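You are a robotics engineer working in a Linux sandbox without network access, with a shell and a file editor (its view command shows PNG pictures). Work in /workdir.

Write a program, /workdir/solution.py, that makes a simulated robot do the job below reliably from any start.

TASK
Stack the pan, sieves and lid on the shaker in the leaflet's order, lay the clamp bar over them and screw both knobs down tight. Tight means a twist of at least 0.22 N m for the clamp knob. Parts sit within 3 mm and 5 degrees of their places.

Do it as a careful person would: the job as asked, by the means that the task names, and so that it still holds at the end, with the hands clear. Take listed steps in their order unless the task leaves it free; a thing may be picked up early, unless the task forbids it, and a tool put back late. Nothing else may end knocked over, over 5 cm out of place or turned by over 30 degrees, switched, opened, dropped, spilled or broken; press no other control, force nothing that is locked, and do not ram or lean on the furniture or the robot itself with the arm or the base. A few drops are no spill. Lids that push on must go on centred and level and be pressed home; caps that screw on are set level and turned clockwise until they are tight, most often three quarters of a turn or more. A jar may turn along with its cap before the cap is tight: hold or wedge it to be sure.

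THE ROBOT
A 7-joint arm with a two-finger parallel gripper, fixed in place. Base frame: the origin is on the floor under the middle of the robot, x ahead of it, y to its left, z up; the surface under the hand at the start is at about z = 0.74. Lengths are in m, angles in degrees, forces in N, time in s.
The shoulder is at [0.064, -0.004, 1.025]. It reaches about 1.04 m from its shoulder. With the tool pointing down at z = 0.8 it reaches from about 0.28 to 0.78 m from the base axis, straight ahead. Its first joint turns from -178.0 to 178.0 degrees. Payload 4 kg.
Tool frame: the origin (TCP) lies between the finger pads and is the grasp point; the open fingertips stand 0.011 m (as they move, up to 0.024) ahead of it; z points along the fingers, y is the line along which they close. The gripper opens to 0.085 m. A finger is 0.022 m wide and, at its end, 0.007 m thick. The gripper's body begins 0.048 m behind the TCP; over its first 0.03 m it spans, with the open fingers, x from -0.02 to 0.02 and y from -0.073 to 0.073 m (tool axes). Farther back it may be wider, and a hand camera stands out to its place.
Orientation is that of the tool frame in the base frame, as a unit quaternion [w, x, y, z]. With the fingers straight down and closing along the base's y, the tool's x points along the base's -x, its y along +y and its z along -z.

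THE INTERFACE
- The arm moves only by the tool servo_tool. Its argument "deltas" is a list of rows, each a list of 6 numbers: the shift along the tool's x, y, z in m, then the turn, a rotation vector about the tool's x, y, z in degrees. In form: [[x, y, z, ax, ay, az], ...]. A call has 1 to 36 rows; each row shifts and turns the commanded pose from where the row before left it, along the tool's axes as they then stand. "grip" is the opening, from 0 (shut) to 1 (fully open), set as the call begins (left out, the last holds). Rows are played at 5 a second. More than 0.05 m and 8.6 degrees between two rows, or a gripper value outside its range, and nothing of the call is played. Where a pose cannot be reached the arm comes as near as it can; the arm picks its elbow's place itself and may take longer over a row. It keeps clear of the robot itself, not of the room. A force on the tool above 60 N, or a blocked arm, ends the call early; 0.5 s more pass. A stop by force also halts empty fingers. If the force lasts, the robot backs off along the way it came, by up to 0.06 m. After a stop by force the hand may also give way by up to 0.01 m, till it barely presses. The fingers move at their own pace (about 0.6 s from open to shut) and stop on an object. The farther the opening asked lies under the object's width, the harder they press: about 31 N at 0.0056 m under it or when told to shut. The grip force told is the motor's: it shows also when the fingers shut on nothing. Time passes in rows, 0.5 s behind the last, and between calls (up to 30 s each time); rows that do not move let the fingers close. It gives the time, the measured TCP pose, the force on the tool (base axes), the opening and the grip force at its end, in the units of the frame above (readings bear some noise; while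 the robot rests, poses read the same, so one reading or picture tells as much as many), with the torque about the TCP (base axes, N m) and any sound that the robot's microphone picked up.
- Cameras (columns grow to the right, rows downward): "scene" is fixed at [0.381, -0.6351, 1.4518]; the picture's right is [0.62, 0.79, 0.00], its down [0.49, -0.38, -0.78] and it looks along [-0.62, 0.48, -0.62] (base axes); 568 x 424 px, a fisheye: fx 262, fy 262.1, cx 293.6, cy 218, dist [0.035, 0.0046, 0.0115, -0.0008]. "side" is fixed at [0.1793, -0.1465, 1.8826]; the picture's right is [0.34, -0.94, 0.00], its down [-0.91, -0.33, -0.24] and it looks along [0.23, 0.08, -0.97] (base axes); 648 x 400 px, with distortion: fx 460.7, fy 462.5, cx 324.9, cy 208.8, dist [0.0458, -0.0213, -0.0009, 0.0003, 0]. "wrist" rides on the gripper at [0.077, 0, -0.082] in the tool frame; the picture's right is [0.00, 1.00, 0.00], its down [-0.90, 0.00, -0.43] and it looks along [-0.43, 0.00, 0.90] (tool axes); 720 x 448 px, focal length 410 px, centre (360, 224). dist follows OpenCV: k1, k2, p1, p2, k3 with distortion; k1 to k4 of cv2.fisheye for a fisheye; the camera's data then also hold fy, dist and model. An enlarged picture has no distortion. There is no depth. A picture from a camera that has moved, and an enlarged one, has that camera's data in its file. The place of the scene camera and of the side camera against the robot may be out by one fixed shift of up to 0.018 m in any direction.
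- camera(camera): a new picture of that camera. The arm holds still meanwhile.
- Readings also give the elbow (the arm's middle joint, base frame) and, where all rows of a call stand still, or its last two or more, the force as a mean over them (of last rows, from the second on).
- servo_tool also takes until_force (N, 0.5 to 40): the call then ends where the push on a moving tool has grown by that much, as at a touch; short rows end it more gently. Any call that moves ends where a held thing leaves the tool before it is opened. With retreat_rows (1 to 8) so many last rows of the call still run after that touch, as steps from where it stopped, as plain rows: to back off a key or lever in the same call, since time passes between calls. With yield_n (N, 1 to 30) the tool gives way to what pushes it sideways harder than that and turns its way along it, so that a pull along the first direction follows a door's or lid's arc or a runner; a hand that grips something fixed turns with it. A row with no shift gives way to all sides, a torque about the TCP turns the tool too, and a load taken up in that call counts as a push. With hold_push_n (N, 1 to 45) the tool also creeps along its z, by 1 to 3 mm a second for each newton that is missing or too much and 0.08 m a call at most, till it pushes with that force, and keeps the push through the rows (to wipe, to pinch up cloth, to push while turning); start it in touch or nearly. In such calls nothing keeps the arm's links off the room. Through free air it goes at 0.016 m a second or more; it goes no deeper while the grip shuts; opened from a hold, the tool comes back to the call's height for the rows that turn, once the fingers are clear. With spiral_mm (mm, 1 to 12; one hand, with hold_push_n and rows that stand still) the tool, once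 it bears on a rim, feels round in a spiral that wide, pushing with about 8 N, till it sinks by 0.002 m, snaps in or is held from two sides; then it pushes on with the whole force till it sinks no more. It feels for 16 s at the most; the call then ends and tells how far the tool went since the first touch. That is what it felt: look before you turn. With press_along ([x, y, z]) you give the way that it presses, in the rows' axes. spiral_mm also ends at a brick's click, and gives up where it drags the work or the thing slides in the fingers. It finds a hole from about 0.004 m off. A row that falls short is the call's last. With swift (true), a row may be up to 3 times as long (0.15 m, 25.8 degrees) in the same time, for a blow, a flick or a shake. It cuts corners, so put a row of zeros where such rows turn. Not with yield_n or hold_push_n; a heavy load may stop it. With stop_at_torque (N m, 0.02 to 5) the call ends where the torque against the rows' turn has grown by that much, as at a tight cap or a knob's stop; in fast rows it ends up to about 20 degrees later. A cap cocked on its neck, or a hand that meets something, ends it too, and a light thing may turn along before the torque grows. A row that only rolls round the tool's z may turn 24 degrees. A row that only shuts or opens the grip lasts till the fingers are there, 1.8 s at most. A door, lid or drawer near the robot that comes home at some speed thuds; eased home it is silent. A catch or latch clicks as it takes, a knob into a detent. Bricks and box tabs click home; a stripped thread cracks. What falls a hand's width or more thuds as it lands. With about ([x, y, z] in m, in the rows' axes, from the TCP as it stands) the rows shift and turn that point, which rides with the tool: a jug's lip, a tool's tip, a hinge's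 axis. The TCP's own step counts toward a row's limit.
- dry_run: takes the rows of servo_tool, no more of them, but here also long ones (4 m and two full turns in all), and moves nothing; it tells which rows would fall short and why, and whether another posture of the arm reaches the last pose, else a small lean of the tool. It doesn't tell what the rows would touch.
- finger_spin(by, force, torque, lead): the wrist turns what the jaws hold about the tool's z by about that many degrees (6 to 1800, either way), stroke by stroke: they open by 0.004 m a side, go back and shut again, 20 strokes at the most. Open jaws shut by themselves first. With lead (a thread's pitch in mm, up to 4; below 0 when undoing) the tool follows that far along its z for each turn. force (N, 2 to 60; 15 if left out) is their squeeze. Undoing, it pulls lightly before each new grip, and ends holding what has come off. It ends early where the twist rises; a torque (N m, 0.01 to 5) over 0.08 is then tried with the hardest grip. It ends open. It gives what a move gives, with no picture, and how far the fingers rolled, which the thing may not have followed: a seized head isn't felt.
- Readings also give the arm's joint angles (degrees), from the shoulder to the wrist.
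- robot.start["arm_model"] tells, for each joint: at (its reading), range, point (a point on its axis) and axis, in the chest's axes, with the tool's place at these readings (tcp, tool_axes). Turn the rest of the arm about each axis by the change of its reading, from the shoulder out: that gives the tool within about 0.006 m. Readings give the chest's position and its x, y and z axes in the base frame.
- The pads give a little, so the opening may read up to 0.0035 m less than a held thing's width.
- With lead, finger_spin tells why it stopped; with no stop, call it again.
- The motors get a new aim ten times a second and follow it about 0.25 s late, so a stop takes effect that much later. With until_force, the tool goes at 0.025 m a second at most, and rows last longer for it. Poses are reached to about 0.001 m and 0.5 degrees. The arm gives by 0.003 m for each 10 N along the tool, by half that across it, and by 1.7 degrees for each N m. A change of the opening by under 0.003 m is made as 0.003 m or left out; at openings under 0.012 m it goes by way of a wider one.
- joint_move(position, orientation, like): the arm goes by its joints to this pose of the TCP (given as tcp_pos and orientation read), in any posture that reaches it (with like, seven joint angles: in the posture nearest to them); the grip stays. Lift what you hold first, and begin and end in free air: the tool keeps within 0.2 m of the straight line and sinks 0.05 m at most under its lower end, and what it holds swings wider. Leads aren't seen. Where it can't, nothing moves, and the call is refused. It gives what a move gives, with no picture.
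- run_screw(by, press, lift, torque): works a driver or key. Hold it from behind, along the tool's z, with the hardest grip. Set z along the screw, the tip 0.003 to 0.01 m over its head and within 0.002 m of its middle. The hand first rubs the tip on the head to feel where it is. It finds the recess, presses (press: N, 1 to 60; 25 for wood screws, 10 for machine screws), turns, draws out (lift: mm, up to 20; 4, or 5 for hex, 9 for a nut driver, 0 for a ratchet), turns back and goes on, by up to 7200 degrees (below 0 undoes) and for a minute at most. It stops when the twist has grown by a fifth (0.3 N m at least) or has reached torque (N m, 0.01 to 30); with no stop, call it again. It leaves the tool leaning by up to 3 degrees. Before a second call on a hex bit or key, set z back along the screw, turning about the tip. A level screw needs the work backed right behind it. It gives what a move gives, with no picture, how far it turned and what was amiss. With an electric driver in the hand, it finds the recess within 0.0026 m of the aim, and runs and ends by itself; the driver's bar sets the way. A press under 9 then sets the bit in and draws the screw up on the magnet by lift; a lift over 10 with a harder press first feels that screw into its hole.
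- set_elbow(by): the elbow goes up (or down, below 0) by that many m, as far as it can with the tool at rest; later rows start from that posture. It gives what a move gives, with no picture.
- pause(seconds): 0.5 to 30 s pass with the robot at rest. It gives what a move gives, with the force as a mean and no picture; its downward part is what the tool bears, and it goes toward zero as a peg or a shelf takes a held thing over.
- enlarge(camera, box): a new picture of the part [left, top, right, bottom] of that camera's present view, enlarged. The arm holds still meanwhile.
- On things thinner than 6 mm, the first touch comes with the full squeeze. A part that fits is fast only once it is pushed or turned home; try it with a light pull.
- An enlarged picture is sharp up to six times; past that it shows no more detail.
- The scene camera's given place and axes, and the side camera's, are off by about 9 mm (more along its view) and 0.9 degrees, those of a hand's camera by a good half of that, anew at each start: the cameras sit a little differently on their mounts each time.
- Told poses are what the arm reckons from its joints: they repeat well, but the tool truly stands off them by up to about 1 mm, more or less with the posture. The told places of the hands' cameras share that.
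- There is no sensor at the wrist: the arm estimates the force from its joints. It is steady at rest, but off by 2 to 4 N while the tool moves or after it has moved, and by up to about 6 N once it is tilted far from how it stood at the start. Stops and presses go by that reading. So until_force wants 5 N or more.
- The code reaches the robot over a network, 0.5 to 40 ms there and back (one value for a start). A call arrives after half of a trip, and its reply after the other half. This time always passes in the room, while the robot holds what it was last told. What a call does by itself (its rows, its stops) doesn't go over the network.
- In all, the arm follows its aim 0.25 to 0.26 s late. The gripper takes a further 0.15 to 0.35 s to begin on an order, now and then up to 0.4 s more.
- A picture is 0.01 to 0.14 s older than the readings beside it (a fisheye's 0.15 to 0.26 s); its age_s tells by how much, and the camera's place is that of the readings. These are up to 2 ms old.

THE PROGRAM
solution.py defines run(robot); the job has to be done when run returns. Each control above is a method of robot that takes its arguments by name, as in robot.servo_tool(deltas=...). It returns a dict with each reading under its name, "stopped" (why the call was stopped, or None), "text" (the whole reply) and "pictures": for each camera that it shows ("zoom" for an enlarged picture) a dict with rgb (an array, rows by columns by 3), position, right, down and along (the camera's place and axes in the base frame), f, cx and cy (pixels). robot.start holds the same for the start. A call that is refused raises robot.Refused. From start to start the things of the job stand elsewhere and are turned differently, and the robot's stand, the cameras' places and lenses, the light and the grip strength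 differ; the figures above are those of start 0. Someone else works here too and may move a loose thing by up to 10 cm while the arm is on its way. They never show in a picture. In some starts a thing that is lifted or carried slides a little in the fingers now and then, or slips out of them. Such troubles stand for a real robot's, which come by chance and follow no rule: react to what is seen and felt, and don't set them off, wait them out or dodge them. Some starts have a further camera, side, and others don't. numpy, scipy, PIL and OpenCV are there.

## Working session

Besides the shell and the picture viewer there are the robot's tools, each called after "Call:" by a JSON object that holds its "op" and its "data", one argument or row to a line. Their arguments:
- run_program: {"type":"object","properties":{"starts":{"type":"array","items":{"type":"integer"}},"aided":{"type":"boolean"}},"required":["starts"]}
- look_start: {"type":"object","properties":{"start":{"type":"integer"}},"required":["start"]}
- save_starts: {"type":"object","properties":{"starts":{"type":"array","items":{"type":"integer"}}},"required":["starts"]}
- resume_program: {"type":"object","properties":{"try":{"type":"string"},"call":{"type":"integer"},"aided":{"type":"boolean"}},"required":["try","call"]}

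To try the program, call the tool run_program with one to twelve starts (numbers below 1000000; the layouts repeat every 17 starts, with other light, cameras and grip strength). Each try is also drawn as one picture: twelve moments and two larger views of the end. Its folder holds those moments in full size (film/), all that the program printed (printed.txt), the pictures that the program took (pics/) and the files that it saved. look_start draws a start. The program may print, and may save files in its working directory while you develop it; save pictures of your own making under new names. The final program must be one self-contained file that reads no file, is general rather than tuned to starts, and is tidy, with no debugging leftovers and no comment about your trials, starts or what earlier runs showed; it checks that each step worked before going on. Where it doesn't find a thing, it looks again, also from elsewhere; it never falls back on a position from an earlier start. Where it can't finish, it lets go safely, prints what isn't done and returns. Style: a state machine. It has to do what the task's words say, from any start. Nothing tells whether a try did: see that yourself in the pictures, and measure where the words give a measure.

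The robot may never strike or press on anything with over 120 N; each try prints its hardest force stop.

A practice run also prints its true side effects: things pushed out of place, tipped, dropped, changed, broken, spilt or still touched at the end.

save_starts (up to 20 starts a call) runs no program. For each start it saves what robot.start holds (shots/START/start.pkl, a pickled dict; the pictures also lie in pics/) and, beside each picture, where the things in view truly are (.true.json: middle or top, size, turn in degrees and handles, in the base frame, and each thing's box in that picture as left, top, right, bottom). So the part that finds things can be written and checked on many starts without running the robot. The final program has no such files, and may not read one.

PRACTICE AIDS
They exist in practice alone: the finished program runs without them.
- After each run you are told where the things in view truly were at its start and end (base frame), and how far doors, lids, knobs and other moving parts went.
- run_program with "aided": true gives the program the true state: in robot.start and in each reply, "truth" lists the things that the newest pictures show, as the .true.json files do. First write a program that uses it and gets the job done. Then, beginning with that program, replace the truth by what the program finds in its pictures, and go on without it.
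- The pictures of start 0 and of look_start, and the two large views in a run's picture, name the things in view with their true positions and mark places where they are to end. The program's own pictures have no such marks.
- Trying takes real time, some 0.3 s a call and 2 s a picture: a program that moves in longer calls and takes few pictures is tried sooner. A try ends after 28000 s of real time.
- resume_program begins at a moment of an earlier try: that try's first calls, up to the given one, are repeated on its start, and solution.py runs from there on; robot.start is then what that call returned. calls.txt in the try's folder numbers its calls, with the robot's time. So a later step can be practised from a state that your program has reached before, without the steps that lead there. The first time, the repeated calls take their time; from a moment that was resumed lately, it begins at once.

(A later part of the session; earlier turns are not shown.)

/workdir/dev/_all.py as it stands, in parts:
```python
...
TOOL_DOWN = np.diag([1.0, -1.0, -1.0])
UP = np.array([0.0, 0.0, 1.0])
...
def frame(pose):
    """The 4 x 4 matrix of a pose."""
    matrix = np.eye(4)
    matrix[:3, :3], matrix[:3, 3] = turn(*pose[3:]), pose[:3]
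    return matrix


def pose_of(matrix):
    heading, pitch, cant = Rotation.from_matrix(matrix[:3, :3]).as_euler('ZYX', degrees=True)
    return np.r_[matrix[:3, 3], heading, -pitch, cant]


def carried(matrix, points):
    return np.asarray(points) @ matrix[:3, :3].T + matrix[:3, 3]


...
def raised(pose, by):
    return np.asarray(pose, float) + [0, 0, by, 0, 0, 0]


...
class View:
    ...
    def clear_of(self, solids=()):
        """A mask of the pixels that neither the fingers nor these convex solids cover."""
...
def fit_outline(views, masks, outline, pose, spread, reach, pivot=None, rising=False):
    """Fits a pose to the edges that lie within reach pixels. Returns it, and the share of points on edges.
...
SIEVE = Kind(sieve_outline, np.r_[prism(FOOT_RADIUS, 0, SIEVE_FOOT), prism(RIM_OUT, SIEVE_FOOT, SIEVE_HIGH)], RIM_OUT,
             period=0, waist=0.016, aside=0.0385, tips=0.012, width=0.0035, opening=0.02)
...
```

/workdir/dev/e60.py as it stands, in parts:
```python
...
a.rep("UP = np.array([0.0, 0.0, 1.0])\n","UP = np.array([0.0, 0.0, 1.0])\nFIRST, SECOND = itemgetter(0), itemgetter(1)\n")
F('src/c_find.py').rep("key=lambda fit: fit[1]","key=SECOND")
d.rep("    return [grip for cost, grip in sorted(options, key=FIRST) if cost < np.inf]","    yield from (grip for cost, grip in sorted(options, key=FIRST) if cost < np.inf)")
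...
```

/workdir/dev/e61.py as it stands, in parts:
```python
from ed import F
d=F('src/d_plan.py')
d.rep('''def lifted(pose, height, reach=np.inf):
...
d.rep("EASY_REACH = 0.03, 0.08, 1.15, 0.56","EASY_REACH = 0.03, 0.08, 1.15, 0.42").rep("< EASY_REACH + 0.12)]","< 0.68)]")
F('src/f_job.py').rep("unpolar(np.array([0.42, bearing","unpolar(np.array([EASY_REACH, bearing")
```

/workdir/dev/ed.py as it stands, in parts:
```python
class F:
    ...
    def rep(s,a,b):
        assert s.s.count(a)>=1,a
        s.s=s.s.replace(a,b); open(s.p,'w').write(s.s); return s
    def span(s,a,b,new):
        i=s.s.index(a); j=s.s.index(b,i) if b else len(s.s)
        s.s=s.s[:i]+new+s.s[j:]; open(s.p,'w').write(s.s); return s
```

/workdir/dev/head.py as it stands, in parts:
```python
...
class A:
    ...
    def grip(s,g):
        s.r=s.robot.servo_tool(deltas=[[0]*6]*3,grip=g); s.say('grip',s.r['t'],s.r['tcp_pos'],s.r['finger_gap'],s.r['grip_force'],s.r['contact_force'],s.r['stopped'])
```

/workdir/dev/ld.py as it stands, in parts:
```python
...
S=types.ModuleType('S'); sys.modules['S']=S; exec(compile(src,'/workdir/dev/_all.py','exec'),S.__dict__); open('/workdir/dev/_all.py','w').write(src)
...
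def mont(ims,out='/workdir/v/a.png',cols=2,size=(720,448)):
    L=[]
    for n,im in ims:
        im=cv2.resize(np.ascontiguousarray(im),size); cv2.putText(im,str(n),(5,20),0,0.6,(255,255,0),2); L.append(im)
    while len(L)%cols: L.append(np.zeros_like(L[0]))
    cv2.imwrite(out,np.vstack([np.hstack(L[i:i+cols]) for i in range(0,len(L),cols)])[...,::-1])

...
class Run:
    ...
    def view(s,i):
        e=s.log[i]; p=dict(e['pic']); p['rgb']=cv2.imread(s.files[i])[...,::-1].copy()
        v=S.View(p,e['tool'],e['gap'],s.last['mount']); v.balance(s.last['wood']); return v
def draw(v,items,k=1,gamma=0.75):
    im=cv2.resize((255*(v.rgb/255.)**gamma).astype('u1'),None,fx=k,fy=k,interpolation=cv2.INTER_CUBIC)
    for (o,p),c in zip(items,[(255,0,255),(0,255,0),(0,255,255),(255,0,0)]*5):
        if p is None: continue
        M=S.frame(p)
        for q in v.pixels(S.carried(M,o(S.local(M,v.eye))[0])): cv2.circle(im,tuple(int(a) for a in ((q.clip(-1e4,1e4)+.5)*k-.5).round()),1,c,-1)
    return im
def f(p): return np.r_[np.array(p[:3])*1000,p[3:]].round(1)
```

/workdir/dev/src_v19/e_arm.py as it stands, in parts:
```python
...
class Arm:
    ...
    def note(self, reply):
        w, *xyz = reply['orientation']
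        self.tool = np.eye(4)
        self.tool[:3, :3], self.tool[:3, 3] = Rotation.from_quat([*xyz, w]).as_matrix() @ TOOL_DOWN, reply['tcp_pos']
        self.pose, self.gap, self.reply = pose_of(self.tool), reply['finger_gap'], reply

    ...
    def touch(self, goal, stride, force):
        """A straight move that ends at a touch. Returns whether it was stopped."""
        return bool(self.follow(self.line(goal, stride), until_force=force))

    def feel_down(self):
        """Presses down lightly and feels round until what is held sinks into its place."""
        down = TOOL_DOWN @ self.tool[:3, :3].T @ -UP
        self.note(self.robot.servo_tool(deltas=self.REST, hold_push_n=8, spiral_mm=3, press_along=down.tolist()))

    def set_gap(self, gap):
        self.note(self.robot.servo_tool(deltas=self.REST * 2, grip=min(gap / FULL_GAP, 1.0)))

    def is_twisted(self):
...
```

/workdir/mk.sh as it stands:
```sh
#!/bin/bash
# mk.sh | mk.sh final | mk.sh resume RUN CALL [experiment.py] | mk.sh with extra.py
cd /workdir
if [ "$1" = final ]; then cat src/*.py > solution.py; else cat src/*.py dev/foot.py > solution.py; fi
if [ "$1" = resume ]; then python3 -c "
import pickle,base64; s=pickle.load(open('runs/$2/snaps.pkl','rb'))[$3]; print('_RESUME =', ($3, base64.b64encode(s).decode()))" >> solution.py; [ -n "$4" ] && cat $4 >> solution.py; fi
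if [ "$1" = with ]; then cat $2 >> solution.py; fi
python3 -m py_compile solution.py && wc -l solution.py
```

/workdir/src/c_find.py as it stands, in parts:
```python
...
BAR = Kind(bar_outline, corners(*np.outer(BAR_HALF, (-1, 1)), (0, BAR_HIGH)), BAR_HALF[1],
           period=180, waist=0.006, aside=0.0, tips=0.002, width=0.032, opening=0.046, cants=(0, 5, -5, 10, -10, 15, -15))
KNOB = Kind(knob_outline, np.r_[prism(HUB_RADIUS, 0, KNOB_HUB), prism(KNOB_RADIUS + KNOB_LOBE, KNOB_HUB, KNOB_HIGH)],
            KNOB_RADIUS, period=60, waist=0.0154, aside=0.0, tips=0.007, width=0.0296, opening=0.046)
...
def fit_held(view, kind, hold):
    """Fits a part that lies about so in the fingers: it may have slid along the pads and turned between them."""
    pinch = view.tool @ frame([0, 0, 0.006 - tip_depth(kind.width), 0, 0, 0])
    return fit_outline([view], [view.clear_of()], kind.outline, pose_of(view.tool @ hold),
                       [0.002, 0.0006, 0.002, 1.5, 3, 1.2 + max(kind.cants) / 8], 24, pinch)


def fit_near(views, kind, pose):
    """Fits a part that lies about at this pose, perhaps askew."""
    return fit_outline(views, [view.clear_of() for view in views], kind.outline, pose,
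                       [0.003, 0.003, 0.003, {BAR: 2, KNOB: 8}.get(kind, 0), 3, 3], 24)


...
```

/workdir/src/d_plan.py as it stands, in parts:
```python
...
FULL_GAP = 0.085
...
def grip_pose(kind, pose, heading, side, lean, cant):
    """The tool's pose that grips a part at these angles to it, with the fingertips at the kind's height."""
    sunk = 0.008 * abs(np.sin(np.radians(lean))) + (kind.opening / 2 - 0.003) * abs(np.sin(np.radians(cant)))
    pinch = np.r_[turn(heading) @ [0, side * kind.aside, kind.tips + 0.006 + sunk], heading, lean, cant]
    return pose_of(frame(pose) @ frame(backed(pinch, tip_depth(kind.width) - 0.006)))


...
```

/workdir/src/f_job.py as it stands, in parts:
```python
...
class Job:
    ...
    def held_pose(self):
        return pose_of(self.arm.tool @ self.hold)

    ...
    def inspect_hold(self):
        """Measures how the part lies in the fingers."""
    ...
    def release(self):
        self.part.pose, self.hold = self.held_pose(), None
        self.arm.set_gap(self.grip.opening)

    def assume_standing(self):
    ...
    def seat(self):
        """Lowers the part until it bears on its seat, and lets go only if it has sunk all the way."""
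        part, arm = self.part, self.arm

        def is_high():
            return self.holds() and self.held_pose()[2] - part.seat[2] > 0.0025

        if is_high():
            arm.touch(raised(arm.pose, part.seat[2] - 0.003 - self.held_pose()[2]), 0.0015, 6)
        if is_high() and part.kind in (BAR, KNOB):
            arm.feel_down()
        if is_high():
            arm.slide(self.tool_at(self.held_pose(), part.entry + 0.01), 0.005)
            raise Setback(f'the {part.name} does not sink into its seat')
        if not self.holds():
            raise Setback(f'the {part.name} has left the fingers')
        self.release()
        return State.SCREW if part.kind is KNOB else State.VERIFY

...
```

View /workdir/v/a.png

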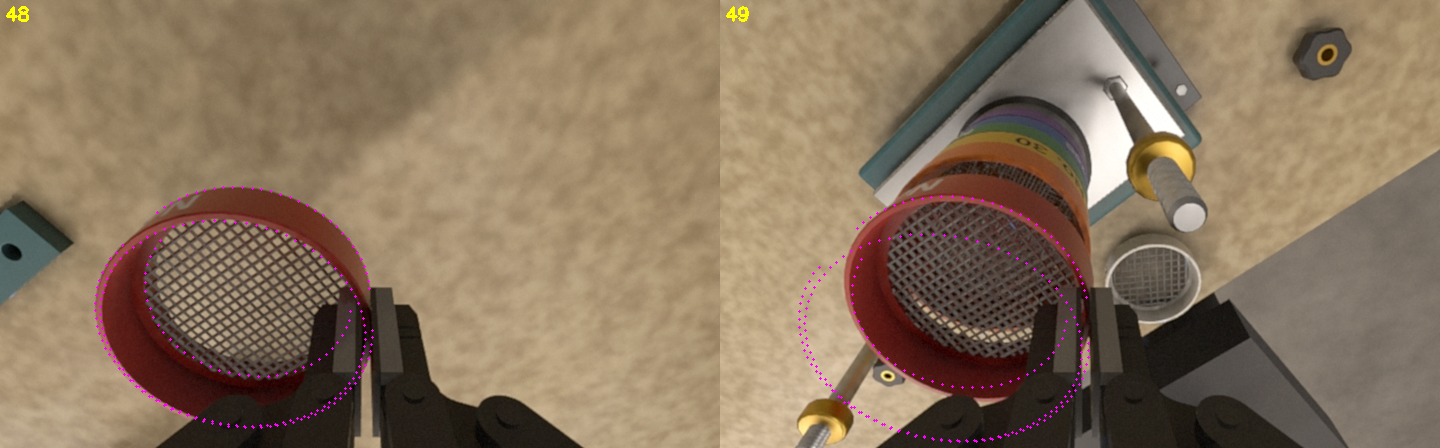

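```bash
cd /workdir; grep -n -B32 -A28 "askew" runs/025_start122/out.txt | cut -c1-170
```

```text
226-CHOOSE orange sieve
227-LOCATE red sieve
228-   #148 servo 5  t323 [ 516.  -179.8 1040.3  -39.8   -0.1    0.2] g19.9 [0.1 0.1 0. ] [-23  26  -2  75   1  80 -19]  
229-   #149 servo 15  t327 [ 821.3 -255.9 1039.5  -15.8   27.8   -0. ] g19.9 [-0.4  0.6  0. ] [-20  56  -6  24   4  72   2]  
230-   #150 servo 10  t329 [ 821.3 -257.1  848.8  -15.8   27.8   -0. ] g19.9 [0.1 1.4 0.1] [-21  60  -5  50   4  42   2]  
231-   #151 pic 35
232-  found red sieve[ 876.1 -232.6    0. ]s0.84d0.15
233-PICK red sieve
234-   #152 servo 5  t332 [ 839.3 -261.9  813.5  -15.9   28.3    0.1] g19.9 [-0.8  0.9  1.2] [-21  66  -5  46   4  40   2]  
235-   #153 servo 11 {'until_force': 10} t334 [ 857.6 -267.1  778.5  -16.3   27.8    0. ] g19.9 [ 0.2  0.9 -0.4] [-20  72  -4  37   4  43   2]  
236-   #154 servo 4 {'grip': 0.0} t336 [ 857.6 -267.1  778.3  -16.3   27.8    0. ] g4.3 [ 0.2  0.8 -0.3] [-20  72  -4  37   4  43   2]  
237-   #155 servo 5  t338 [ 857.1 -267.4  793.   -15.9   28.2   -0. ] g4.3 [-0.9  0.1 -0.4] [-20  71  -5  38   4  43   2]  
238-   #156 servo 7  t340 [ 821.2 -257.9  848.8  -15.7   27.9   -0.1] g4.3 [ 0.5 -0.2  0.6] [-22  60  -7  50   6  41   1]  
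239-CARRY red sieve
240-   #157 pic 36
241-  held red sieve [-10.7  38.3 -37.5  18.3 -26.6   8.4] -> [ -9.8  38.8 -35.7  17.7 -25.   10.4] 0.84
242-   #158 servo 8  t342 [ 695.2 -227.4  848.8  -22.9   27.5   -1.1] g4.3 [1.  1.2 0.4] [-18  44   1  86   7  22 -10]  
243-   #159 servo 10  t345 [ 694.3 -227.9 1040.9  -22.9   27.5   -1.1] g4.3 [0.3 1.  0. ] [-19  32  -1  70   5  51  -7]  
244-   #160 servo 10  t347 [ 513.3 -177.2 1040.4  -32.6   26.9   -3.3] g4.3 [-0.1 -0.1  0. ] [ -9   9   6 104  15  43 -27]  
245-   #161 servo 5  t349 [ 512.7 -175.7  969.1  -33.    26.8   -2.6] g4.3 [0.3 0.3 0.3] [ -9  14   7 113  18  30 -32]  
246-   #162 pic 37
247-  held red sieve [ -9.8  38.8 -35.7  17.7 -25.   10.4] -> [ -9.9  39.  -35.8  17.6 -24.8  10.8] 0.86
248-   #163 servo 5  t351 [ 513.1 -176.8  954.7  -32.7   26.7   -3.5] g4.3 [ 0.7  0.6 -0.3] [ -8  16   8 114  19  28 -34]  
249-   #164 servo 3  t352 [ 513.4 -176.1  953.7  -32.7   26.7   -3.5] g4.3 [0.3 0.5 0.2] [ -8  16   8 114  20  27 -34]  
250-SEAT red sieve
251-   #165 servo 12 {'until_force': 6} t355 [ 514.1 -176.3  941.5  -32.2   27.2   -3.6] g4.3 [0.5 0.1 3.7] [ -6  17   9 116  21  24 -36]  
252-   #166 servo 4 {'grip': 0.23529411764705882} t356 [ 514.1 -176.3  940.   -32.1   26.7   -3.8] g19.9 [0.1 0.  2. ] [ -7  17   9 115  21  25 -35]  
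253-  seat err red sieve [ 0.9 -0.1 -1.4  0.3  0.4 -0.2]
254-VERIFY red sieve
255-   #167 servo 7  t358 [ 513.3 -175.9 1000.8  -31.9   26.7   -3.9] g19.9 [0.  2.8 0.3] [ -8  12   7 109  17  36 -30]  
256-   #168 pic 38
257-  seated red sieve [ 3.4  3.  -0.8  0.   0.8  1.1] 0.86
258:  !! the red sieve sits askew or high
259-  verify err red sieve [ 3.4  3.  -0.8  0.   0.8  1.1]
260-RECOVER red sieve
261-CHOOSE red sieve
262-LOCATE red sieve
263-   #169 servo 11  t362 [ 513.6 -174.6 1018.2  -47.     0.1    1.3] g19.9 [-1.3  0.5 -0.6] [-20  25   3  80  -3  75 -24]  
264-   #170 pic 39
265-  seated red sieve [-0.4 -0.3  0.6  0.  -0.3 -1.1] 0.84
266-PICK red sieve
267-   #171 servo 5  t363 [ 514.  -173.   979.6  -47.     0.3    0.4] g19.9 [-0.4 -0.5  0. ] [-19  27   4  84  -2  69 -24]  
268-   #172 servo 10 {'until_force': 10} t366 [ 515.4 -173.7  940.4  -47.     0.3    0.4] g19.9 [ 0.4  0.1 -0.1] [-19  29   4  88  -2  63 -24]  
269-   #173 servo 4 {'grip': 0.0} t368 [ 515.3 -173.7  940.3  -47.     0.3    0.4] g4.0 [ 0.3  0.4 -0.3] [-19  29   4  88  -2  63 -24]  
270-   #174 servo 5  t369 [ 515.1 -173.3  955.9  -47.     0.3    0.4] g4.0 [ 0.2 -0.3 -0.8] [-19  28   4  86  -2  65 -24]  
271-   #175 servo 7  t371 [ 514.3 -172.8 1020.1  -46.7    0.5    0.1] g4.0 [ 0.1 -0.8 -0.1] [-18  25   4  79  -2  76 -24]  
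272-CARRY red sieve
273-   #176 pic 40
274-  held red sieve [ -0.8  38.2 -36.4  28.9  -0.   -0.1] -> [ -0.9  38.  -36.5  28.9  -0.1   0.2] 0.8
275-   #177 servo 4  t373 [ 515.5 -178.9  980.4  -41.     0.3   -0.1] g4.0 [ 0.4 -0.3 -0.9] [-20  27   3  83  -1  70 -18]  
276-   #178 servo 3  t374 [ 515.6 -178.9  968.3  -41.     0.3   -0.1] g4.0 [-0.5 -0.1  0.3] [-20  28   3  84  -1  68 -18]  
277-   #179 pic 41
278-  held red sieve [ -0.9  38.  -36.5  28.9  -0.1   0.2] -> [ -0.6  38.3 -36.3  28.8   0.1   0.2] 0.83
279-   #180 servo 6  t376 [ 515.  -179.2  953.   -41.    -0.1   -0.4] g4.0 [ 0.   0.  -0.4] [-20  29   3  86  -1  66 -18]  
280-   #181 servo 4  t377 [ 515.7 -179.2  950.6  -41.    -0.1   -0.4] g4.0 [-0.1  0.3 -0.6] [-20  29   3  86  -1  65 -18]  
281-SEAT red sieve
282-   #182 servo 11 {'until_force': 6} t380 [ 515.7 -179.1  940.5  -41.    -0.    -0.3] g4.0 [-0.1  0.4  1.2] [-20  30   3  87  -1  64 -18]  stopped in row 10: the force
283-   #183 servo 4 {'grip': 0.23529411764705882} t382 [ 515.7 -179.1  940.5  -41.    -0.    -0.3] g19.9 [0.3 0.1 0.7] [-20  30   3  87  -1  64 -18]  
284-  seat err red sieve [ 0.3 -0.1 -0.4 -0.  -0.   0. ]
285-VERIFY red sieve
286-   #184 servo 7  t383 [ 515.7 -179.3 1000.1  -41.    -0.    -0.3] g19.9 [-0.3  0.4  0.3] [-19  27   3  80  -1  73 -18]  
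```

```bash
cd /workdir/dev; cat > t56.py <<'E'
from ld import *
R=Run('025_start122'); ims=[]
for i in (37,38,39):
    v=R.view(i); e=R.log[i]
    seat=[p for p in e['parts'] if p[0]=='red sieve'][0][2]
    print(i,[ (t['name'],t['centre'],t['tilt']) for t in e['truth'] if 'sieve' in t['name'] or 'shaker' in t['name']], f(seat))
    ims.append((i,draw(v,[(S.SIEVE.outline,seat),(S.shaker_outline,e['shaker'])])))
mont(ims)
E
python3 t56.py
```

```text
37 [('purple sieve', [0.539, -0.151, 0.826], 0), ('blue sieve', [0.54, -0.15, 0.844], 0), ('green sieve', [0.54, -0.15, 0.862], 0), ('yellow sieve', [0.54, -0.15, 0.88], 0), ('orange sieve', [0.54, -0.151, 0.898], 0), ('red sieve', [0.539, -0.15, 0.944], 1), ('white sieve', [0.702, -0.02, 0.752], 0), ('sieve lid', [0.418, -0.241, 0.754], 0)] [ 540.  -149.8  904.4  341.9    0.     0. ]
38 [('purple sieve', [0.54, -0.15, 0.826], 0), ('blue sieve', [0.54, -0.15, 0.844], 0), ('green sieve', [0.541, -0.149, 0.862], 0), ('yellow sieve', [0.541, -0.149, 0.88], 0), ('orange sieve', [0.542, -0.149, 0.898], 0), ('red sieve', [0.543, -0.148, 0.916], 0), ('white sieve', [0.702, -0.02, 0.752], 0), ('sieve lid', [0.418, -0.241, 0.754], 0)] [ 540.  -149.8  904.4  341.9    0.     0. ]
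39 [('purple sieve', [0.54, -0.15, 0.826], 0), ('blue sieve', [0.54, -0.15, 0.844], 0), ('green sieve', [0.541, -0.149, 0.862], 0), ('yellow sieve', [0.541, -0.149, 0.88], 0), ('orange sieve', [0.542, -0.149, 0.898], 0), ('red sieve', [0.543, -0.148, 0.916], 0), ('white sieve', [0.702, -0.02, 0.752], 0), ('sieve lid', [0.418, -0.241, 0.754], 0)] [ 540.  -149.8  904.4  341.9    0.     0. ]
```

View /workdir/v/a.png

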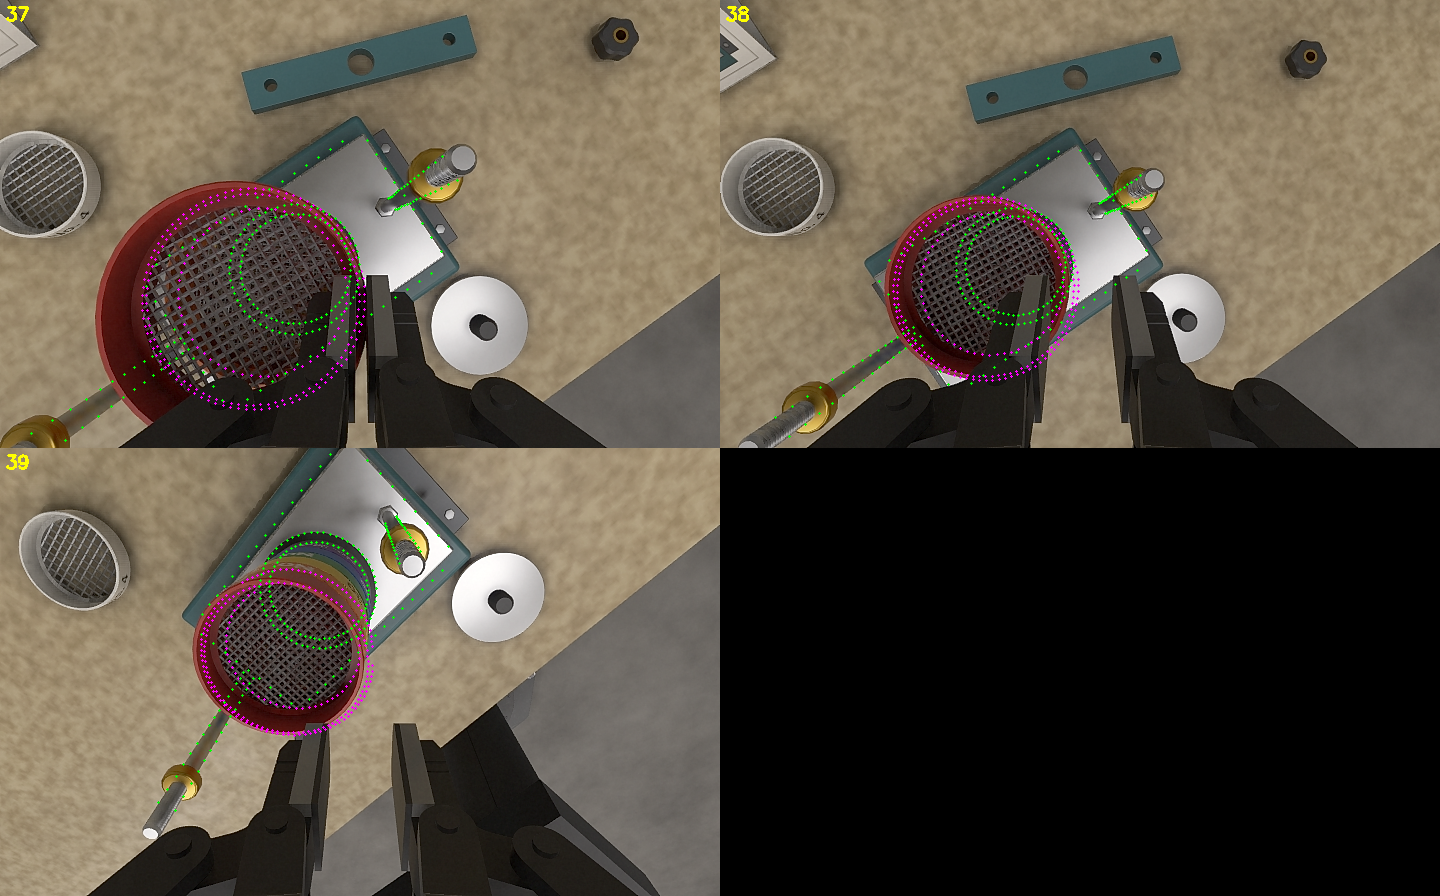

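```bash
cd /workdir/dev; cat > e62.py <<'E'
from ed import F
c=F('src/c_find.py')
c.span("    return fit_outline([view], [view.clear_of()], kind.outline, pose_of(view.tool @ hold),","def fit_near",'''    spread, mask = [0.002, 0.0006, 0.002, 1.5, 3, 1.2 + max(kind.cants) / 8], view.clear_of()
    fits = {sunk: fit_outline([view], [mask], kind.outline, raised(pose_of(view.tool @ hold), -sunk), spread, 24, pinch)
            for sunk in (0.0, 0.005, 0.01)}
    return fits[max(fits, key=lambda sunk: fits[sunk][1] - 8 * sunk)]


''')
F('src/d_plan.py').rep("sunk = 0.008 * abs(","sunk = 0.01 * abs(")
F('src/e_arm.py').rep('''    def set_gap(self, gap):
        self.note(self.robot.servo_tool(deltas=self.REST * 2, grip=min(gap / FULL_GAP, 1.0)))
''','''    def set_gap(self, gap, rise=0.0):
        row = [*(TOOL_DOWN @ self.tool[2, :3] * rise).tolist(), 0.0, 0.0, 0.0]
        self.note(self.robot.servo_tool(deltas=[row, *self.REST * 2], grip=min(gap / FULL_GAP, 1.0)))
''').rep("down = TOOL_DOWN @ self.tool[:3, :3].T @ -UP","down = -TOOL_DOWN @ self.tool[2, :3]")
j=F('src/f_job.py')
j.rep('''        self.part.pose, self.hold = self.held_pose(), None
        self.arm.set_gap(self.grip.opening)
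''','''        """Lets go and eases off, so that the opening fingers drag nothing along."""
        self.part.pose, self.hold = self.held_pose(), None
        self.arm.set_gap(self.grip.opening, rise=0.001)
''')
j.rep('''        if is_high():
            arm.touch(raised(arm.pose, part.seat[2] - 0.003 - self.held_pose()[2]), 0.0015, 6)
        if is_high() and part.kind in (BAR, KNOB):
''','''        if is_high():
            arm.touch(raised(arm.pose, part.seat[2] - 0.003 - self.held_pose()[2]), 0.0015, 6)
        if is_high():
            self.inspect_hold()
        if is_high() and part.kind in (BAR, KNOB):
''')
E
python3 e62.py; cat > t57.py <<'E'
from ld import *
# multi-start in-hand fit against the truth on all carry pictures of a batch
K={'pan':S.PAN,'lid':S.LID,'bar':S.BAR,'knob':S.KNOB}; H={'pan':.025,'lid':.028,'bar':.012,'knob':.0215}
for n in sys.argv[1:]:
    R=Run(n); out=[]
    for i,e in enumerate(R.log):
        if e['state']!='CARRY': continue
        v=R.view(i); k=K.get(e['part'],S.SIEVE); t0=time.time()
        p,s=S.fit_held(v,k,e['hold']); c=S.carried(S.frame(p),H.get(e['part'],.025)/2*S.UP)
        T=[np.array(t['centre']) for t in e['truth'] or [] if e['part'] in t['name']]
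        if T:
            d=min((c-t for t in T),key=np.linalg.norm)*1000
            if np.linalg.norm(d)>2.2 or s<0.6: print(n,i,e['part'],d.round(1),round(s,2),(p[:3]-S.pose_of(v.tool@e['hold'])[:3])*1000)
    print(n,'done',round(time.time()-t0,2))
E
(python3 t57.py 025_start12{0,1,2,3} & python3 t57.py 025_start12{4,5,6}; wait)
```

```text
025_start124 39 red sieve [ 0.3  0.8 -2.1] 0.84 [ 0.8277  1.1857 -2.354 ]
025_start124 40 red sieve [ 0.5  0.2 -2.4] 0.84 [ 0.2343  0.3235 -0.5028]
025_start124 done 0.38
025_start125 done 0.63
025_start126 done 0.58
025_start120 done 0.34
025_start121 done 0.55
025_start122 60 knob [0.1 0.8 2.5] 0.91 [ 0.4889 -0.6725  1.5079]
025_start122 61 knob [1.  0.7 3.1] 0.88 [0.2944 0.1986 0.0338]
025_start122 done 0.39
025_start123 done 0.22
```

```bash
cd /workdir; grep -n -A22 "pic 60" runs/025_start122/out.txt | cut -c1-190; cd dev; cat > t58.py <<'E'
from ld import *
R=Run('025_start122'); ims=[]
for i in (60,61):
    v=R.view(i); e=R.log[i]
    p,s=S.fit_held(v,S.KNOB,e['hold']); ims.append((i,draw(v,[(S.KNOB.outline,p)],2)[330:778,360:1080]))
    print([ (t['name'],t['centre'],t['size'],t['tilt'],t['foot_top_z']) for t in e['truth'] if 'knob' in t['name']], f(p), s)
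mont(ims)
E
python3 t58.py; grep -h "seat err knob" ../runs/025_*/out.txt ../runs/016_*/out.txt | awk '{print $0}' | cut -c16-60 | paste - - -
```

```text
439:   #281 pic 60
440-  held knob [ -4.8   0.2 -32.2  61.4  -9.8  17.5] -> [ -3.6   0.1 -31.1  61.7  -9.2  18.7] 0.91
441-   #282 servo 10  t747 [ 422.3    2.5 1040.4  -41.3   19.6   -0.2] g29.5 [-1.2 -0.3 -0.1] [ 35   0  21 112  19  59 -64]  
442-   #283 servo 10  t750 [ 532.5  -74.  1041.1   -6.6   20.8   -1.1] g29.5 [-0.5  0.8 -0.2] [ -1  10  10 100  -2  49   4]  
443-   #284 servo 3  t751 [ 532.1  -73.1 1027.6   -6.1   20.8   -1.1] g29.5 [ 0.8 -0.4  0.4] [ -1  10  10 102  -3  46   5]  
444-   #285 pic 61
445-  held knob [ -3.6   0.1 -31.1  61.7  -9.2  18.7] -> [ -3.3   0.3 -31.1  61.8  -9.1  18.8] 0.88
446-   #286 servo 5  t752 [ 532.7  -74.  1011.9   -6.1   20.8   -1.1] g29.5 [-1.1  0.4 -0.7] [ -1  12  10 104  -3  44   6]  
447-   #287 servo 3  t754 [ 532.7  -73.  1011.1   -6.4   20.8   -1.7] g29.5 [-0.7  0.2 -0.3] [  0  12  10 104  -2  44   4]  
448-SEAT knob
449-   #288 servo 11 {'until_force': 6} t756 [ 533.   -73.1 1002.9   -6.3   20.7   -1.6] g29.5 [-0.2 -0.3  0.5] [  0  12  10 105  -2  42   4]  stopped in row 10: the force on the tool change
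450-   #289 servo 4 {'grip': 0.5411764705882353} t758 [ 533.   -73.1 1002.9   -6.3   20.7   -1.6] g46.8 [-1.1  0.   0.1] [  0  12  10 105  -2  42   4]  
451-  seat err knob [ 0.6  0.2  1.7 -0.2 -0.4 -0.1]
452-SCREW knob
453-   #290 servo 8  t760 [ 539.6  -74.1 1003.7   -6.5    0.1    0.2] g46.8 [-0.1 -0.7 -0.1] [-3 26 10 81 -5 73  6]  
454-   #291 finge 0 {'by': 720} t810 [ 540.5  -74.8 1000.8  173.9    0.1   -0.2] g44.4 [-1.1  0.2  0. ] [  22   33   53   82  -26   78 -154] 720.0 
455-   #292 finge 0 {'by': 720} t870 [539.8 -74.7 997.8 173.6  -0.6  -0.7] g44.4 [-0.9  0.1  0. ] [  22   32   53   83  -27   77 -154] 720.0 
456-   #293 finge 0 {'by': 720} t930 [541.  -74.5 995.5 173.6  -0.9   0.2] g44.4 [-0.1  0.5  0.5] [  23   32   53   84  -26   76 -155] 720.0 
457-   #294 finge 0 {'by': 720} t951 [540.6 -74.7 995.6 -32.    0.8   0.1] g44.4 [-1.1 -0.2  0.4] [  3  26  18  83  -8  72 -16] 11.0 the twist at the wrist rose to the torque asked for
458-   #295 finge 0 {'by': 60} t963 [540.7 -74.8 995.7 -32.7   0.7   0.2] g44.4 [0.  0.3 0.2] [  3  26  18  83  -8  72 -16] 1.0 the twist at the wrist rose to the torque asked for
459-VERIFY knob
460-   #296 servo 6  t965 [ 540.3  -74.6 1054.5  -32.7    0.7    0.2] g44.4 [-1.4  0.6 -0.1] [  3  24  19  75  -8  81 -17]  
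461-   #297 pic 62
[('clamp knob', [0.54, -0.225, 0.973], [0.034, 0.029, 0.021], 0, [0.963, 0.984]), ('clamp knob', [0.428, -0.003, 0.826], [0.034, 0.029, 0.021], 1, [0.815, 0.837])] [428.1  -1.9 817.7  18.9   0.3   1.4] 0.9051388714225049
[('clamp knob', [0.54, -0.225, 0.973], [0.034, 0.029, 0.021], 0, [0.963, 0.984]), ('clamp knob', [0.539, -0.075, 1.005], [0.034, 0.029, 0.021], 1, [0.994, 1.016])] [540.  -74.3 997.3  54.1   0.1   0.1] 0.8786154966970513
 [ 0.5 -0.2 -0.3  0.1 -0.1 -0.1]	 [-0.5 -0.   0.2 -0.   0.  -0.4]	 [-0.4  0.1 -0.3  0.2 -0.  -0.1]
 [-0.8 -0.1 -0.4  0.1 -0.2  0.1]	 [ 0.9 -0.2  0.6 -0.2 -0.  -0. ]	 [ 0.6  0.2  1.7 -0.2 -0.4 -0.1]
 [-0.3  0.  -0.7  0.4  0.1 -0. ]	 [-0.5  0.  -0.1  0.   0.1  0. ]	 [ 0.5  0.2 -0.4  0.1  0.1  0.3]
 [-0.4  0.2 -0.6 -0.   0.1  0. ]	 [ 0.4  0.1 -0.4  0.1 -0.1  0. ]	 [ 0.3 -0.  -0.4 -0.1  0.4  0.2]
 [-0.6  0.5 -1.6  0.4 -0.1  0.3]	 [-0.4 -0.2 -1.4 -0.   0.   0.3]	 [ 0.3  0.1  0.3 -0.   0.   0.1]
 [-0.1 -0.1 -0.4 -0.2 -0.3  0.3]	 [ 0.1 -0.4  0.5 -0.2  0.1 -0.1]	 [ 0.1  0.   0.7 -0.2 -0.2  0.2]
 [-0.7 -0.6 -0.1  0.2 -0.  -0.3]	 [-0.1 -0.6  0.3  0.  -0.2  0.1]	 [-0.3 -0.5 -0.6 -0.2 -0.1 -0.1]
 [-0.7 -0.3 -0.9 -0.3 -0.2  0.2]	 [-1.   0.8 -0.8  0.   0.1  0.5]	 [-0.7  0.6 -0.5 -0.3 -0.2  0.1]
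 [ 0.3  0.3 -0.1  0.  -0.   0.1]	 [-0.6  0.2 -0.5  0.1 -0.3  0.2]	 [ 0.4 -0.1  0.4 -0.2  0.2 -0. ]
 [-0.2  0.3  0.2 -0.   0.   0.2]	 [-0.  -0.6  0.4 -0.3  0.3 -0.1]	 [ 0.3 -0.6  0.9 -0.3  0.4 -0.4]
 [-0.1 -0.5 -0.  -0.1 -0.3 -0.1]	 [ 0.8 -0.7  0.1 -0.2 -0.2 -0.2]	 [ 0.6  0.4  0.4 -0.1 -0.4 -0.1]
 [-0.1  0.4  0.6 -0.1  0.  -0.1]	 [ 0.4 -0.1  1.   0.4  0.2  0.2]	 [-0.   0.2  0.1 -0.1  0.3  0.1]
 [ 0.3 -0.1  0.1  0.2  0.1 -0.2]	 [-0.5 -0.1  0.8 -0.2 -0.1  0.1]	
```

View /workdir/v/a.png

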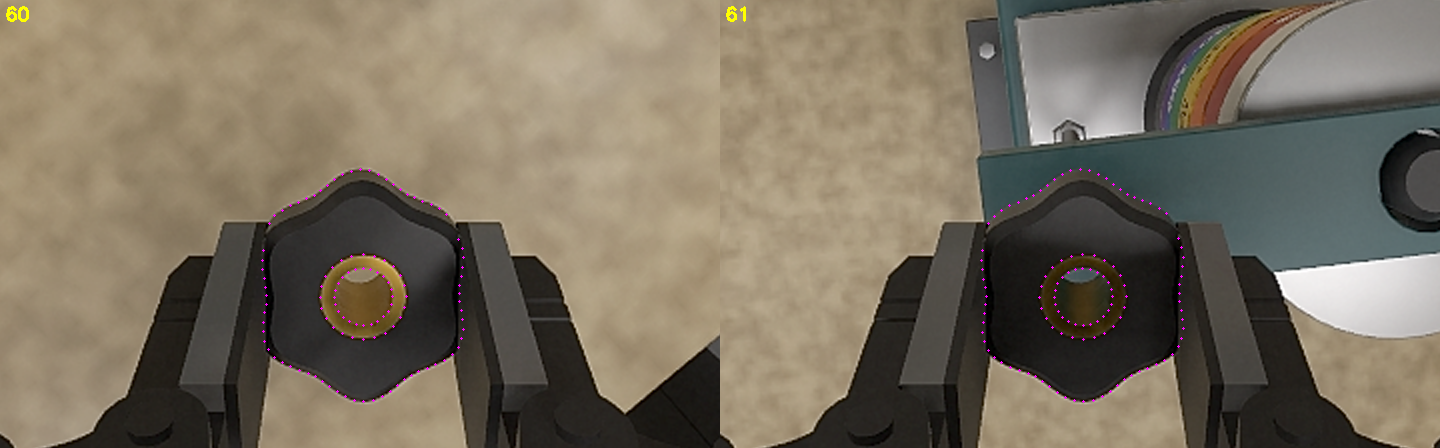

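```bash
cd /workdir; sed -i 's/self.held_pose()\[2\] - part.seat\[2\] > 0.0025/self.held_pose()[2] - part.seat[2] > 0.0035/' src/f_job.py; ./mk.sh
```

```text
1713 solution.py
```

Call:
{"op": "run_program", "data": {
  "starts": [127,128,129,130,131,132,133,134],
  "aided": true
}}

```text
start 127: the program ran to its end; ended at 948 s after 287 calls; force stops 0; side effects: none; picture: runs/026_start127/film.png
truly, at the start (base frame, m): catch pan middle [0.685, 0.104, 0.752], turned -91.0 degrees; purple sieve middle [0.419, 0.066, 0.752], turned -32.0 degrees; blue sieve middle [0.672, -0.388, 0.752], turned -2.0 degrees; green sieve middle [0.44, 0.354, 0.752], turned 166.0 degrees; yellow sieve middle [0.403, -0.373, 0.752], turned -117.0 degrees; orange sieve middle [0.593, 0.299, 0.752], turned 1.0 degrees; red sieve middle [0.762, -0.153, 0.752], turned -21.0 degrees; white sieve middle [0.477, 0.236, 0.752], turned -20.0 degrees; sieve lid middle [0.523, -0.405, 0.754], turned -1.0 degrees; clamp bar middle [0.647, -0.191, 0.746], turned 91.0 degrees; clamp knob middle [0.481, -0.286, 0.75], turned -5.0 degrees; clamp knob middle [0.59, 0.19, 0.75], turned -153.0 degrees
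truly, at the end (base frame, m): catch pan middle [0.541, 0.0, 0.808], turned -49.0 degrees; purple sieve middle [0.541, 0.0, 0.826], turned -129.0 degrees; blue sieve middle [0.541, 0.0, 0.844], turned -82.0 degrees; green sieve middle [0.541, 0.001, 0.862], turned -158.0 degrees; yellow sieve middle [0.54, 0.0, 0.88], turned -2.0 degrees; orange sieve middle [0.54, 0.001, 0.898], turned 9.0 degrees; red sieve middle [0.541, 0.001, 0.916], turned 12.0 degrees; white sieve middle [0.54, 0.001, 0.934], turned -17.0 degrees; sieve lid middle [0.54, 0.001, 0.953], turned 42.0 degrees; clamp bar middle [0.541, 0.001, 0.957], turned -90.0 degrees; clamp knob middle [0.54, 0.075, 0.973], turned -20.0 degrees; clamp knob middle [0.54, -0.075, 0.973], turned 143.0 degrees

start 128: the program ran to its end; ended at 936 s after 285 calls; force stops 0; side effects: none; picture: runs/026_start128/film.png
truly, at the start (base frame, m): catch pan middle [0.476, -0.022, 0.752], turned 82.0 degrees; purple sieve middle [0.314, 0.152, 0.752], turned -75.0 degrees; blue sieve middle [0.545, -0.331, 0.752], turned 168.0 degrees; green sieve middle [0.536, 0.166, 0.752], turned 94.0 degrees; yellow sieve middle [0.308, -0.609, 0.752], turned -162.0 degrees; orange sieve middle [0.429, 0.137, 0.752], turned -94.0 degrees; red sieve middle [0.514, -0.58, 0.752], turned 65.0 degrees; white sieve middle [0.304, -0.274, 0.752], turned -91.0 degrees; sieve lid middle [0.326, -0.457, 0.754], turned -65.0 degrees; clamp bar middle [0.654, -0.214, 0.746], turned 10.0 degrees; clamp knob middle [0.541, -0.461, 0.75], turned -23.0 degrees; clamp knob middle [0.294, 0.017, 0.75], turned -70.0 degrees
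truly, at the end (base frame, m): catch pan middle [0.441, -0.2, 0.808], turned 28.0 degrees; purple sieve middle [0.441, -0.201, 0.826], turned 171.0 degrees; blue sieve middle [0.44, -0.2, 0.844], turned 115.0 degrees; green sieve middle [0.44, -0.2, 0.862], turned -3.0 degrees; yellow sieve middle [0.441, -0.199, 0.88], turned -174.0 degrees; orange sieve middle [0.441, -0.2, 0.898], turned -154.0 degrees; red sieve middle [0.44, -0.2, 0.916], turned 119.0 degrees; white sieve middle [0.44, -0.2, 0.934], turned -79.0 degrees; sieve lid middle [0.441, -0.2, 0.953], turned -35.0 degrees; clamp bar middle [0.44, -0.201, 0.957], turned -90.0 degrees; clamp knob middle [0.44, -0.275, 0.973], turned -68.0 degrees; clamp knob middle [0.44, -0.125, 0.973], turned -115.0 degrees

start 129: the program ran to its end; ended at 940 s after 284 calls; force stops 0; side effects: none; picture: runs/026_start129/film.png
truly, at the start (base frame, m): catch pan middle [0.455, 0.161, 0.752], turned 74.0 degrees; purple sieve middle [0.578, 0.228, 0.752], turned -109.0 degrees; blue sieve middle [0.582, -0.246, 0.752], turned 77.0 degrees; green sieve middle [0.718, -0.046, 0.752], turned -71.0 degrees; yellow sieve middle [0.379, -0.455, 0.752], turned -148.0 degrees; orange sieve middle [0.612, 0.394, 0.752], turned 150.0 degrees; red sieve middle [0.717, -0.45, 0.752], turned -39.0 degrees; white sieve middle [0.389, -0.133, 0.752], turned -34.0 degrees; sieve lid middle [0.577, -0.439, 0.754], turned 143.0 degrees; clamp bar middle [0.726, -0.215, 0.746], turned 43.0 degrees; clamp knob middle [0.44, -0.241, 0.75], turned 3.0 degrees; clamp knob middle [0.447, 0.254, 0.75], turned 52.0 degrees
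truly, at the end (base frame, m): catch pan middle [0.54, -0.05, 0.808], turned -22.0 degrees; purple sieve middle [0.54, -0.05, 0.826], turned 143.0 degrees; blue sieve middle [0.541, -0.05, 0.844], turned 17.0 degrees; green sieve middle [0.54, -0.051, 0.862], turned -148.0 degrees; yellow sieve middle [0.54, -0.05, 0.88], turned -172.0 degrees; orange sieve middle [0.54, -0.05, 0.898], turned 73.0 degrees; red sieve middle [0.54, -0.05, 0.916], turned -37.0 degrees; white sieve middle [0.541, -0.05, 0.934], turned -47.0 degrees; sieve lid middle [0.541, -0.05, 0.953], turned 179.0 degrees; clamp bar middle [0.539, -0.051, 0.957], turned -90.0 degrees; clamp knob middle [0.54, -0.125, 0.973], turned 15.0 degrees; clamp knob middle [0.54, 0.025, 0.973], turned -28.0 degrees

start 130: the program ran to its end; ended at 976 s after 303 calls; force stops 0; side effects: none; picture: runs/026_start130/film.png
truly, at the start (base frame, m): catch pan middle [0.619, 0.031, 0.752], turned 48.0 degrees; purple sieve middle [0.328, 0.254, 0.752], turned 43.0 degrees; blue sieve middle [0.741, -0.126, 0.752], turned -157.0 degrees; green sieve middle [0.61, 0.212, 0.752], turned -74.0 degrees; yellow sieve middle [0.372, -0.558, 0.752], turned -80.0 degrees; orange sieve middle [0.473, 0.137, 0.752], turned 73.0 degrees; red sieve middle [0.76, -0.259, 0.752], turned -103.0 degrees; white sieve middle [0.358, 0.083, 0.752], turned -173.0 degrees; sieve lid middle [0.4, -0.285, 0.754], turned 157.0 degrees; clamp bar middle [0.599, -0.313, 0.746], turned -78.0 degrees; clamp knob middle [0.355, -0.187, 0.75], turned -28.0 degrees; clamp knob middle [0.645, -0.152, 0.75], turned -69.0 degrees
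truly, at the end (base frame, m): catch pan middle [0.491, -0.15, 0.808], turned -11.0 degrees; purple sieve middle [0.491, -0.15, 0.826], turned -104.0 degrees; blue sieve middle [0.49, -0.15, 0.844], turned 125.0 degrees; green sieve middle [0.491, -0.15, 0.862], turned -175.0 degrees; yellow sieve middle [0.49, -0.15, 0.88], turned -87.0 degrees; orange sieve middle [0.491, -0.15, 0.898], turned 14.0 degrees; red sieve middle [0.49, -0.15, 0.916], turned -56.0 degrees; white sieve middle [0.491, -0.149, 0.934], turned 133.0 degrees; sieve lid middle [0.491, -0.15, 0.953], turned -124.0 degrees; clamp bar middle [0.49, -0.15, 0.957], turned -90.0 degrees; clamp knob middle [0.49, -0.225, 0.973], turned -63.0 degrees; clamp knob middle [0.49, -0.075, 0.973], turned -103.0 degrees
#54 CARRY purple sieve - slip z115

start 131: the program ran to its end; ended at 1075 s after 325 calls; force stops 0; side effects: none; picture: runs/026_start131/film.png
truly, at the start (base frame, m): catch pan middle [0.556, 0.107, 0.752], turned -143.0 degrees; purple sieve middle [0.229, -0.082, 0.752], turned 81.0 degrees; blue sieve middle [0.482, -0.305, 0.752], turned -117.0 degrees; green sieve middle [0.534, 0.236, 0.752], turned -100.0 degrees; yellow sieve middle [0.258, -0.377, 0.752], turned -148.0 degrees; orange sieve middle [0.294, 0.166, 0.752], turned -91.0 degrees; red sieve middle [0.662, -0.206, 0.752], turned -14.0 degrees; white sieve middle [0.336, 0.048, 0.752], turned -71.0 degrees; sieve lid middle [0.392, -0.429, 0.754], turned -70.0 degrees; clamp bar middle [0.566, -0.505, 0.746], turned -170.0 degrees; clamp knob middle [0.263, -0.235, 0.75], turned 154.0 degrees; clamp knob middle [0.534, -0.18, 0.75], turned -164.0 degrees
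truly, at the end (base frame, m): catch pan middle [0.391, -0.15, 0.808], turned 143.0 degrees; purple sieve middle [0.39, -0.151, 0.826], turned 28.0 degrees; blue sieve middle [0.391, -0.152, 0.844], turned -177.0 degrees; green sieve middle [0.391, -0.151, 0.862], turned 157.0 degrees; yellow sieve middle [0.391, -0.151, 0.88], turned -150.0 degrees; orange sieve middle [0.391, -0.151, 0.898], turned -179.0 degrees; red sieve middle [0.391, -0.151, 0.916], turned -39.0 degrees; white sieve middle [0.391, -0.151, 0.934], turned -148.0 degrees; sieve lid middle [0.391, -0.15, 0.953], turned -40.0 degrees; clamp bar middle [0.391, -0.151, 0.957], turned 90.0 degrees; clamp knob middle [0.39, -0.075, 0.973], turned 119.0 degrees; clamp knob middle [0.39, -0.225, 0.973], turned 171.0 degrees
#37 SEARCH pan - the pan is not found

start 132: the program ran to its end; ended at 955 s after 284 calls; force stops 0; side effects: none; picture: runs/026_start132/film.png
truly, at the start (base frame, m): catch pan middle [0.525, 0.371, 0.752], turned 103.0 degrees; purple sieve middle [0.222, 0.029, 0.752], turned -12.0 degrees; blue sieve middle [0.282, -0.202, 0.752], turned 176.0 degrees; green sieve middle [0.314, 0.154, 0.752], turned -7.0 degrees; yellow sieve middle [0.292, -0.329, 0.752], turned -138.0 degrees; orange sieve middle [0.365, 0.262, 0.752], turned -102.0 degrees; red sieve middle [0.557, -0.43, 0.752], turned 127.0 degrees; white sieve middle [0.246, 0.281, 0.752], turned 157.0 degrees; sieve lid middle [0.389, -0.449, 0.754], turned 96.0 degrees; clamp bar middle [0.569, -0.24, 0.746], turned -86.0 degrees; clamp knob middle [0.184, -0.169, 0.75], turned -175.0 degrees; clamp knob middle [0.502, 0.084, 0.75], turned 78.0 degrees
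truly, at the end (base frame, m): catch pan middle [0.391, 0.0, 0.808], turned 7.0 degrees; purple sieve middle [0.391, 0.0, 0.826], turned -71.0 degrees; blue sieve middle [0.39, 0.0, 0.844], turned 134.0 degrees; green sieve middle [0.391, 0.0, 0.862], turned -116.0 degrees; yellow sieve middle [0.391, 0.0, 0.88], turned -17.0 degrees; orange sieve middle [0.391, 0.0, 0.898], turned -104.0 degrees; red sieve middle [0.391, -0.001, 0.916], turned 128.0 degrees; white sieve middle [0.391, 0.0, 0.934], turned 67.0 degrees; sieve lid middle [0.391, 0.0, 0.953], turned 150.0 degrees; clamp bar middle [0.39, 0.001, 0.957], turned 90.0 degrees; clamp knob middle [0.39, 0.075, 0.973], turned -134.0 degrees; clamp knob middle [0.39, -0.075, 0.973], turned 18.0 degrees

start 133: the program ran to its end; ended at 970 s after 302 calls; force stops 0; side effects: none; picture: runs/026_start133/film.png
truly, at the start (base frame, m): catch pan middle [0.373, 0.401, 0.752], turned 83.0 degrees; purple sieve middle [0.246, 0.321, 0.752], turned 46.0 degrees; blue sieve middle [0.673, -0.268, 0.752], turned 89.0 degrees; green sieve middle [0.53, 0.268, 0.752], turned -130.0 degrees; yellow sieve middle [0.475, -0.203, 0.752], turned -89.0 degrees; orange sieve middle [0.399, 0.163, 0.752], turned -103.0 degrees; red sieve middle [0.43, -0.429, 0.752], turned -121.0 degrees; white sieve middle [0.256, 0.087, 0.752], turned -20.0 degrees; sieve lid middle [0.308, -0.372, 0.754], turned 90.0 degrees; clamp bar middle [0.6, -0.025, 0.746], turned -137.0 degrees; clamp knob middle [0.626, -0.15, 0.75], turned -135.0 degrees; clamp knob middle [0.239, 0.209, 0.75], turned 96.0 degrees; leaflet middle [0.738, 0.291, 0.873], turned -92.0 degrees
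truly, at the end (base frame, m): catch pan middle [0.39, -0.05, 0.808], turned -26.0 degrees; purple sieve middle [0.39, -0.05, 0.826], turned -95.0 degrees; blue sieve middle [0.39, -0.05, 0.844], turned 18.0 degrees; green sieve middle [0.391, -0.05, 0.862], turned 113.0 degrees; yellow sieve middle [0.391, -0.05, 0.88], turned -131.0 degrees; orange sieve middle [0.391, -0.05, 0.898], turned -171.0 degrees; red sieve middle [0.39, -0.05, 0.916], turned -115.0 degrees; white sieve middle [0.389, -0.05, 0.934], turned -92.0 degrees; sieve lid middle [0.39, -0.051, 0.953], turned 138.0 degrees; clamp bar middle [0.389, -0.049, 0.957], turned 90.0 degrees; clamp knob middle [0.39, -0.125, 0.973], turned -173.0 degrees; clamp knob middle [0.39, 0.025, 0.973], turned 32.0 degrees
#51 PICK purple sieve - the purple sieve is not gripped
#75 CARRY purple sieve - slip z124

start 134: the program ran to its end; ended at 946 s after 289 calls; force stops 0; side effects: none; picture: runs/026_start134/film.png
truly, at the start (base frame, m): catch pan middle [0.605, 0.136, 0.752], turned 54.0 degrees; purple sieve middle [0.341, 0.398, 0.752], turned 17.0 degrees; blue sieve middle [0.468, -0.235, 0.752], turned 43.0 degrees; green sieve middle [0.531, 0.313, 0.752], turned -114.0 degrees; yellow sieve middle [0.598, -0.234, 0.752], turned -86.0 degrees; orange sieve middle [0.342, 0.052, 0.752], turned 139.0 degrees; red sieve middle [0.778, -0.202, 0.752], turned -67.0 degrees; white sieve middle [0.391, 0.231, 0.752], turned 41.0 degrees; sieve lid middle [0.47, -0.42, 0.754], turned -12.0 degrees; clamp bar middle [0.738, -0.013, 0.746], turned -180.0 degrees; clamp knob middle [0.363, -0.148, 0.75], turned 87.0 degrees; clamp knob middle [0.65, 0.242, 0.75], turned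 -85.0 degrees
truly, at the end (base frame, m): catch pan middle [0.49, -0.001, 0.808], turned -18.0 degrees; purple sieve middle [0.49, 0.0, 0.826], turned 48.0 degrees; blue sieve middle [0.49, 0.0, 0.844], turned 156.0 degrees; green sieve middle [0.491, 0.0, 0.862], turned 133.0 degrees; yellow sieve middle [0.49, 0.0, 0.88], turned 21.0 degrees; orange sieve middle [0.49, 0.001, 0.898], turned -171.0 degrees; red sieve middle [0.49, 0.0, 0.916], turned -74.0 degrees; white sieve middle [0.49, 0.0, 0.934], turned 39.0 degrees; sieve lid middle [0.49, 0.0, 0.953], turned 36.0 degrees; clamp bar middle [0.491, 0.0, 0.957], turned -90.0 degrees; clamp knob middle [0.49, 0.075, 0.973], turned 105.0 degrees; clamp knob middle [0.49, -0.075, 0.973], turned -173.0 degrees
```

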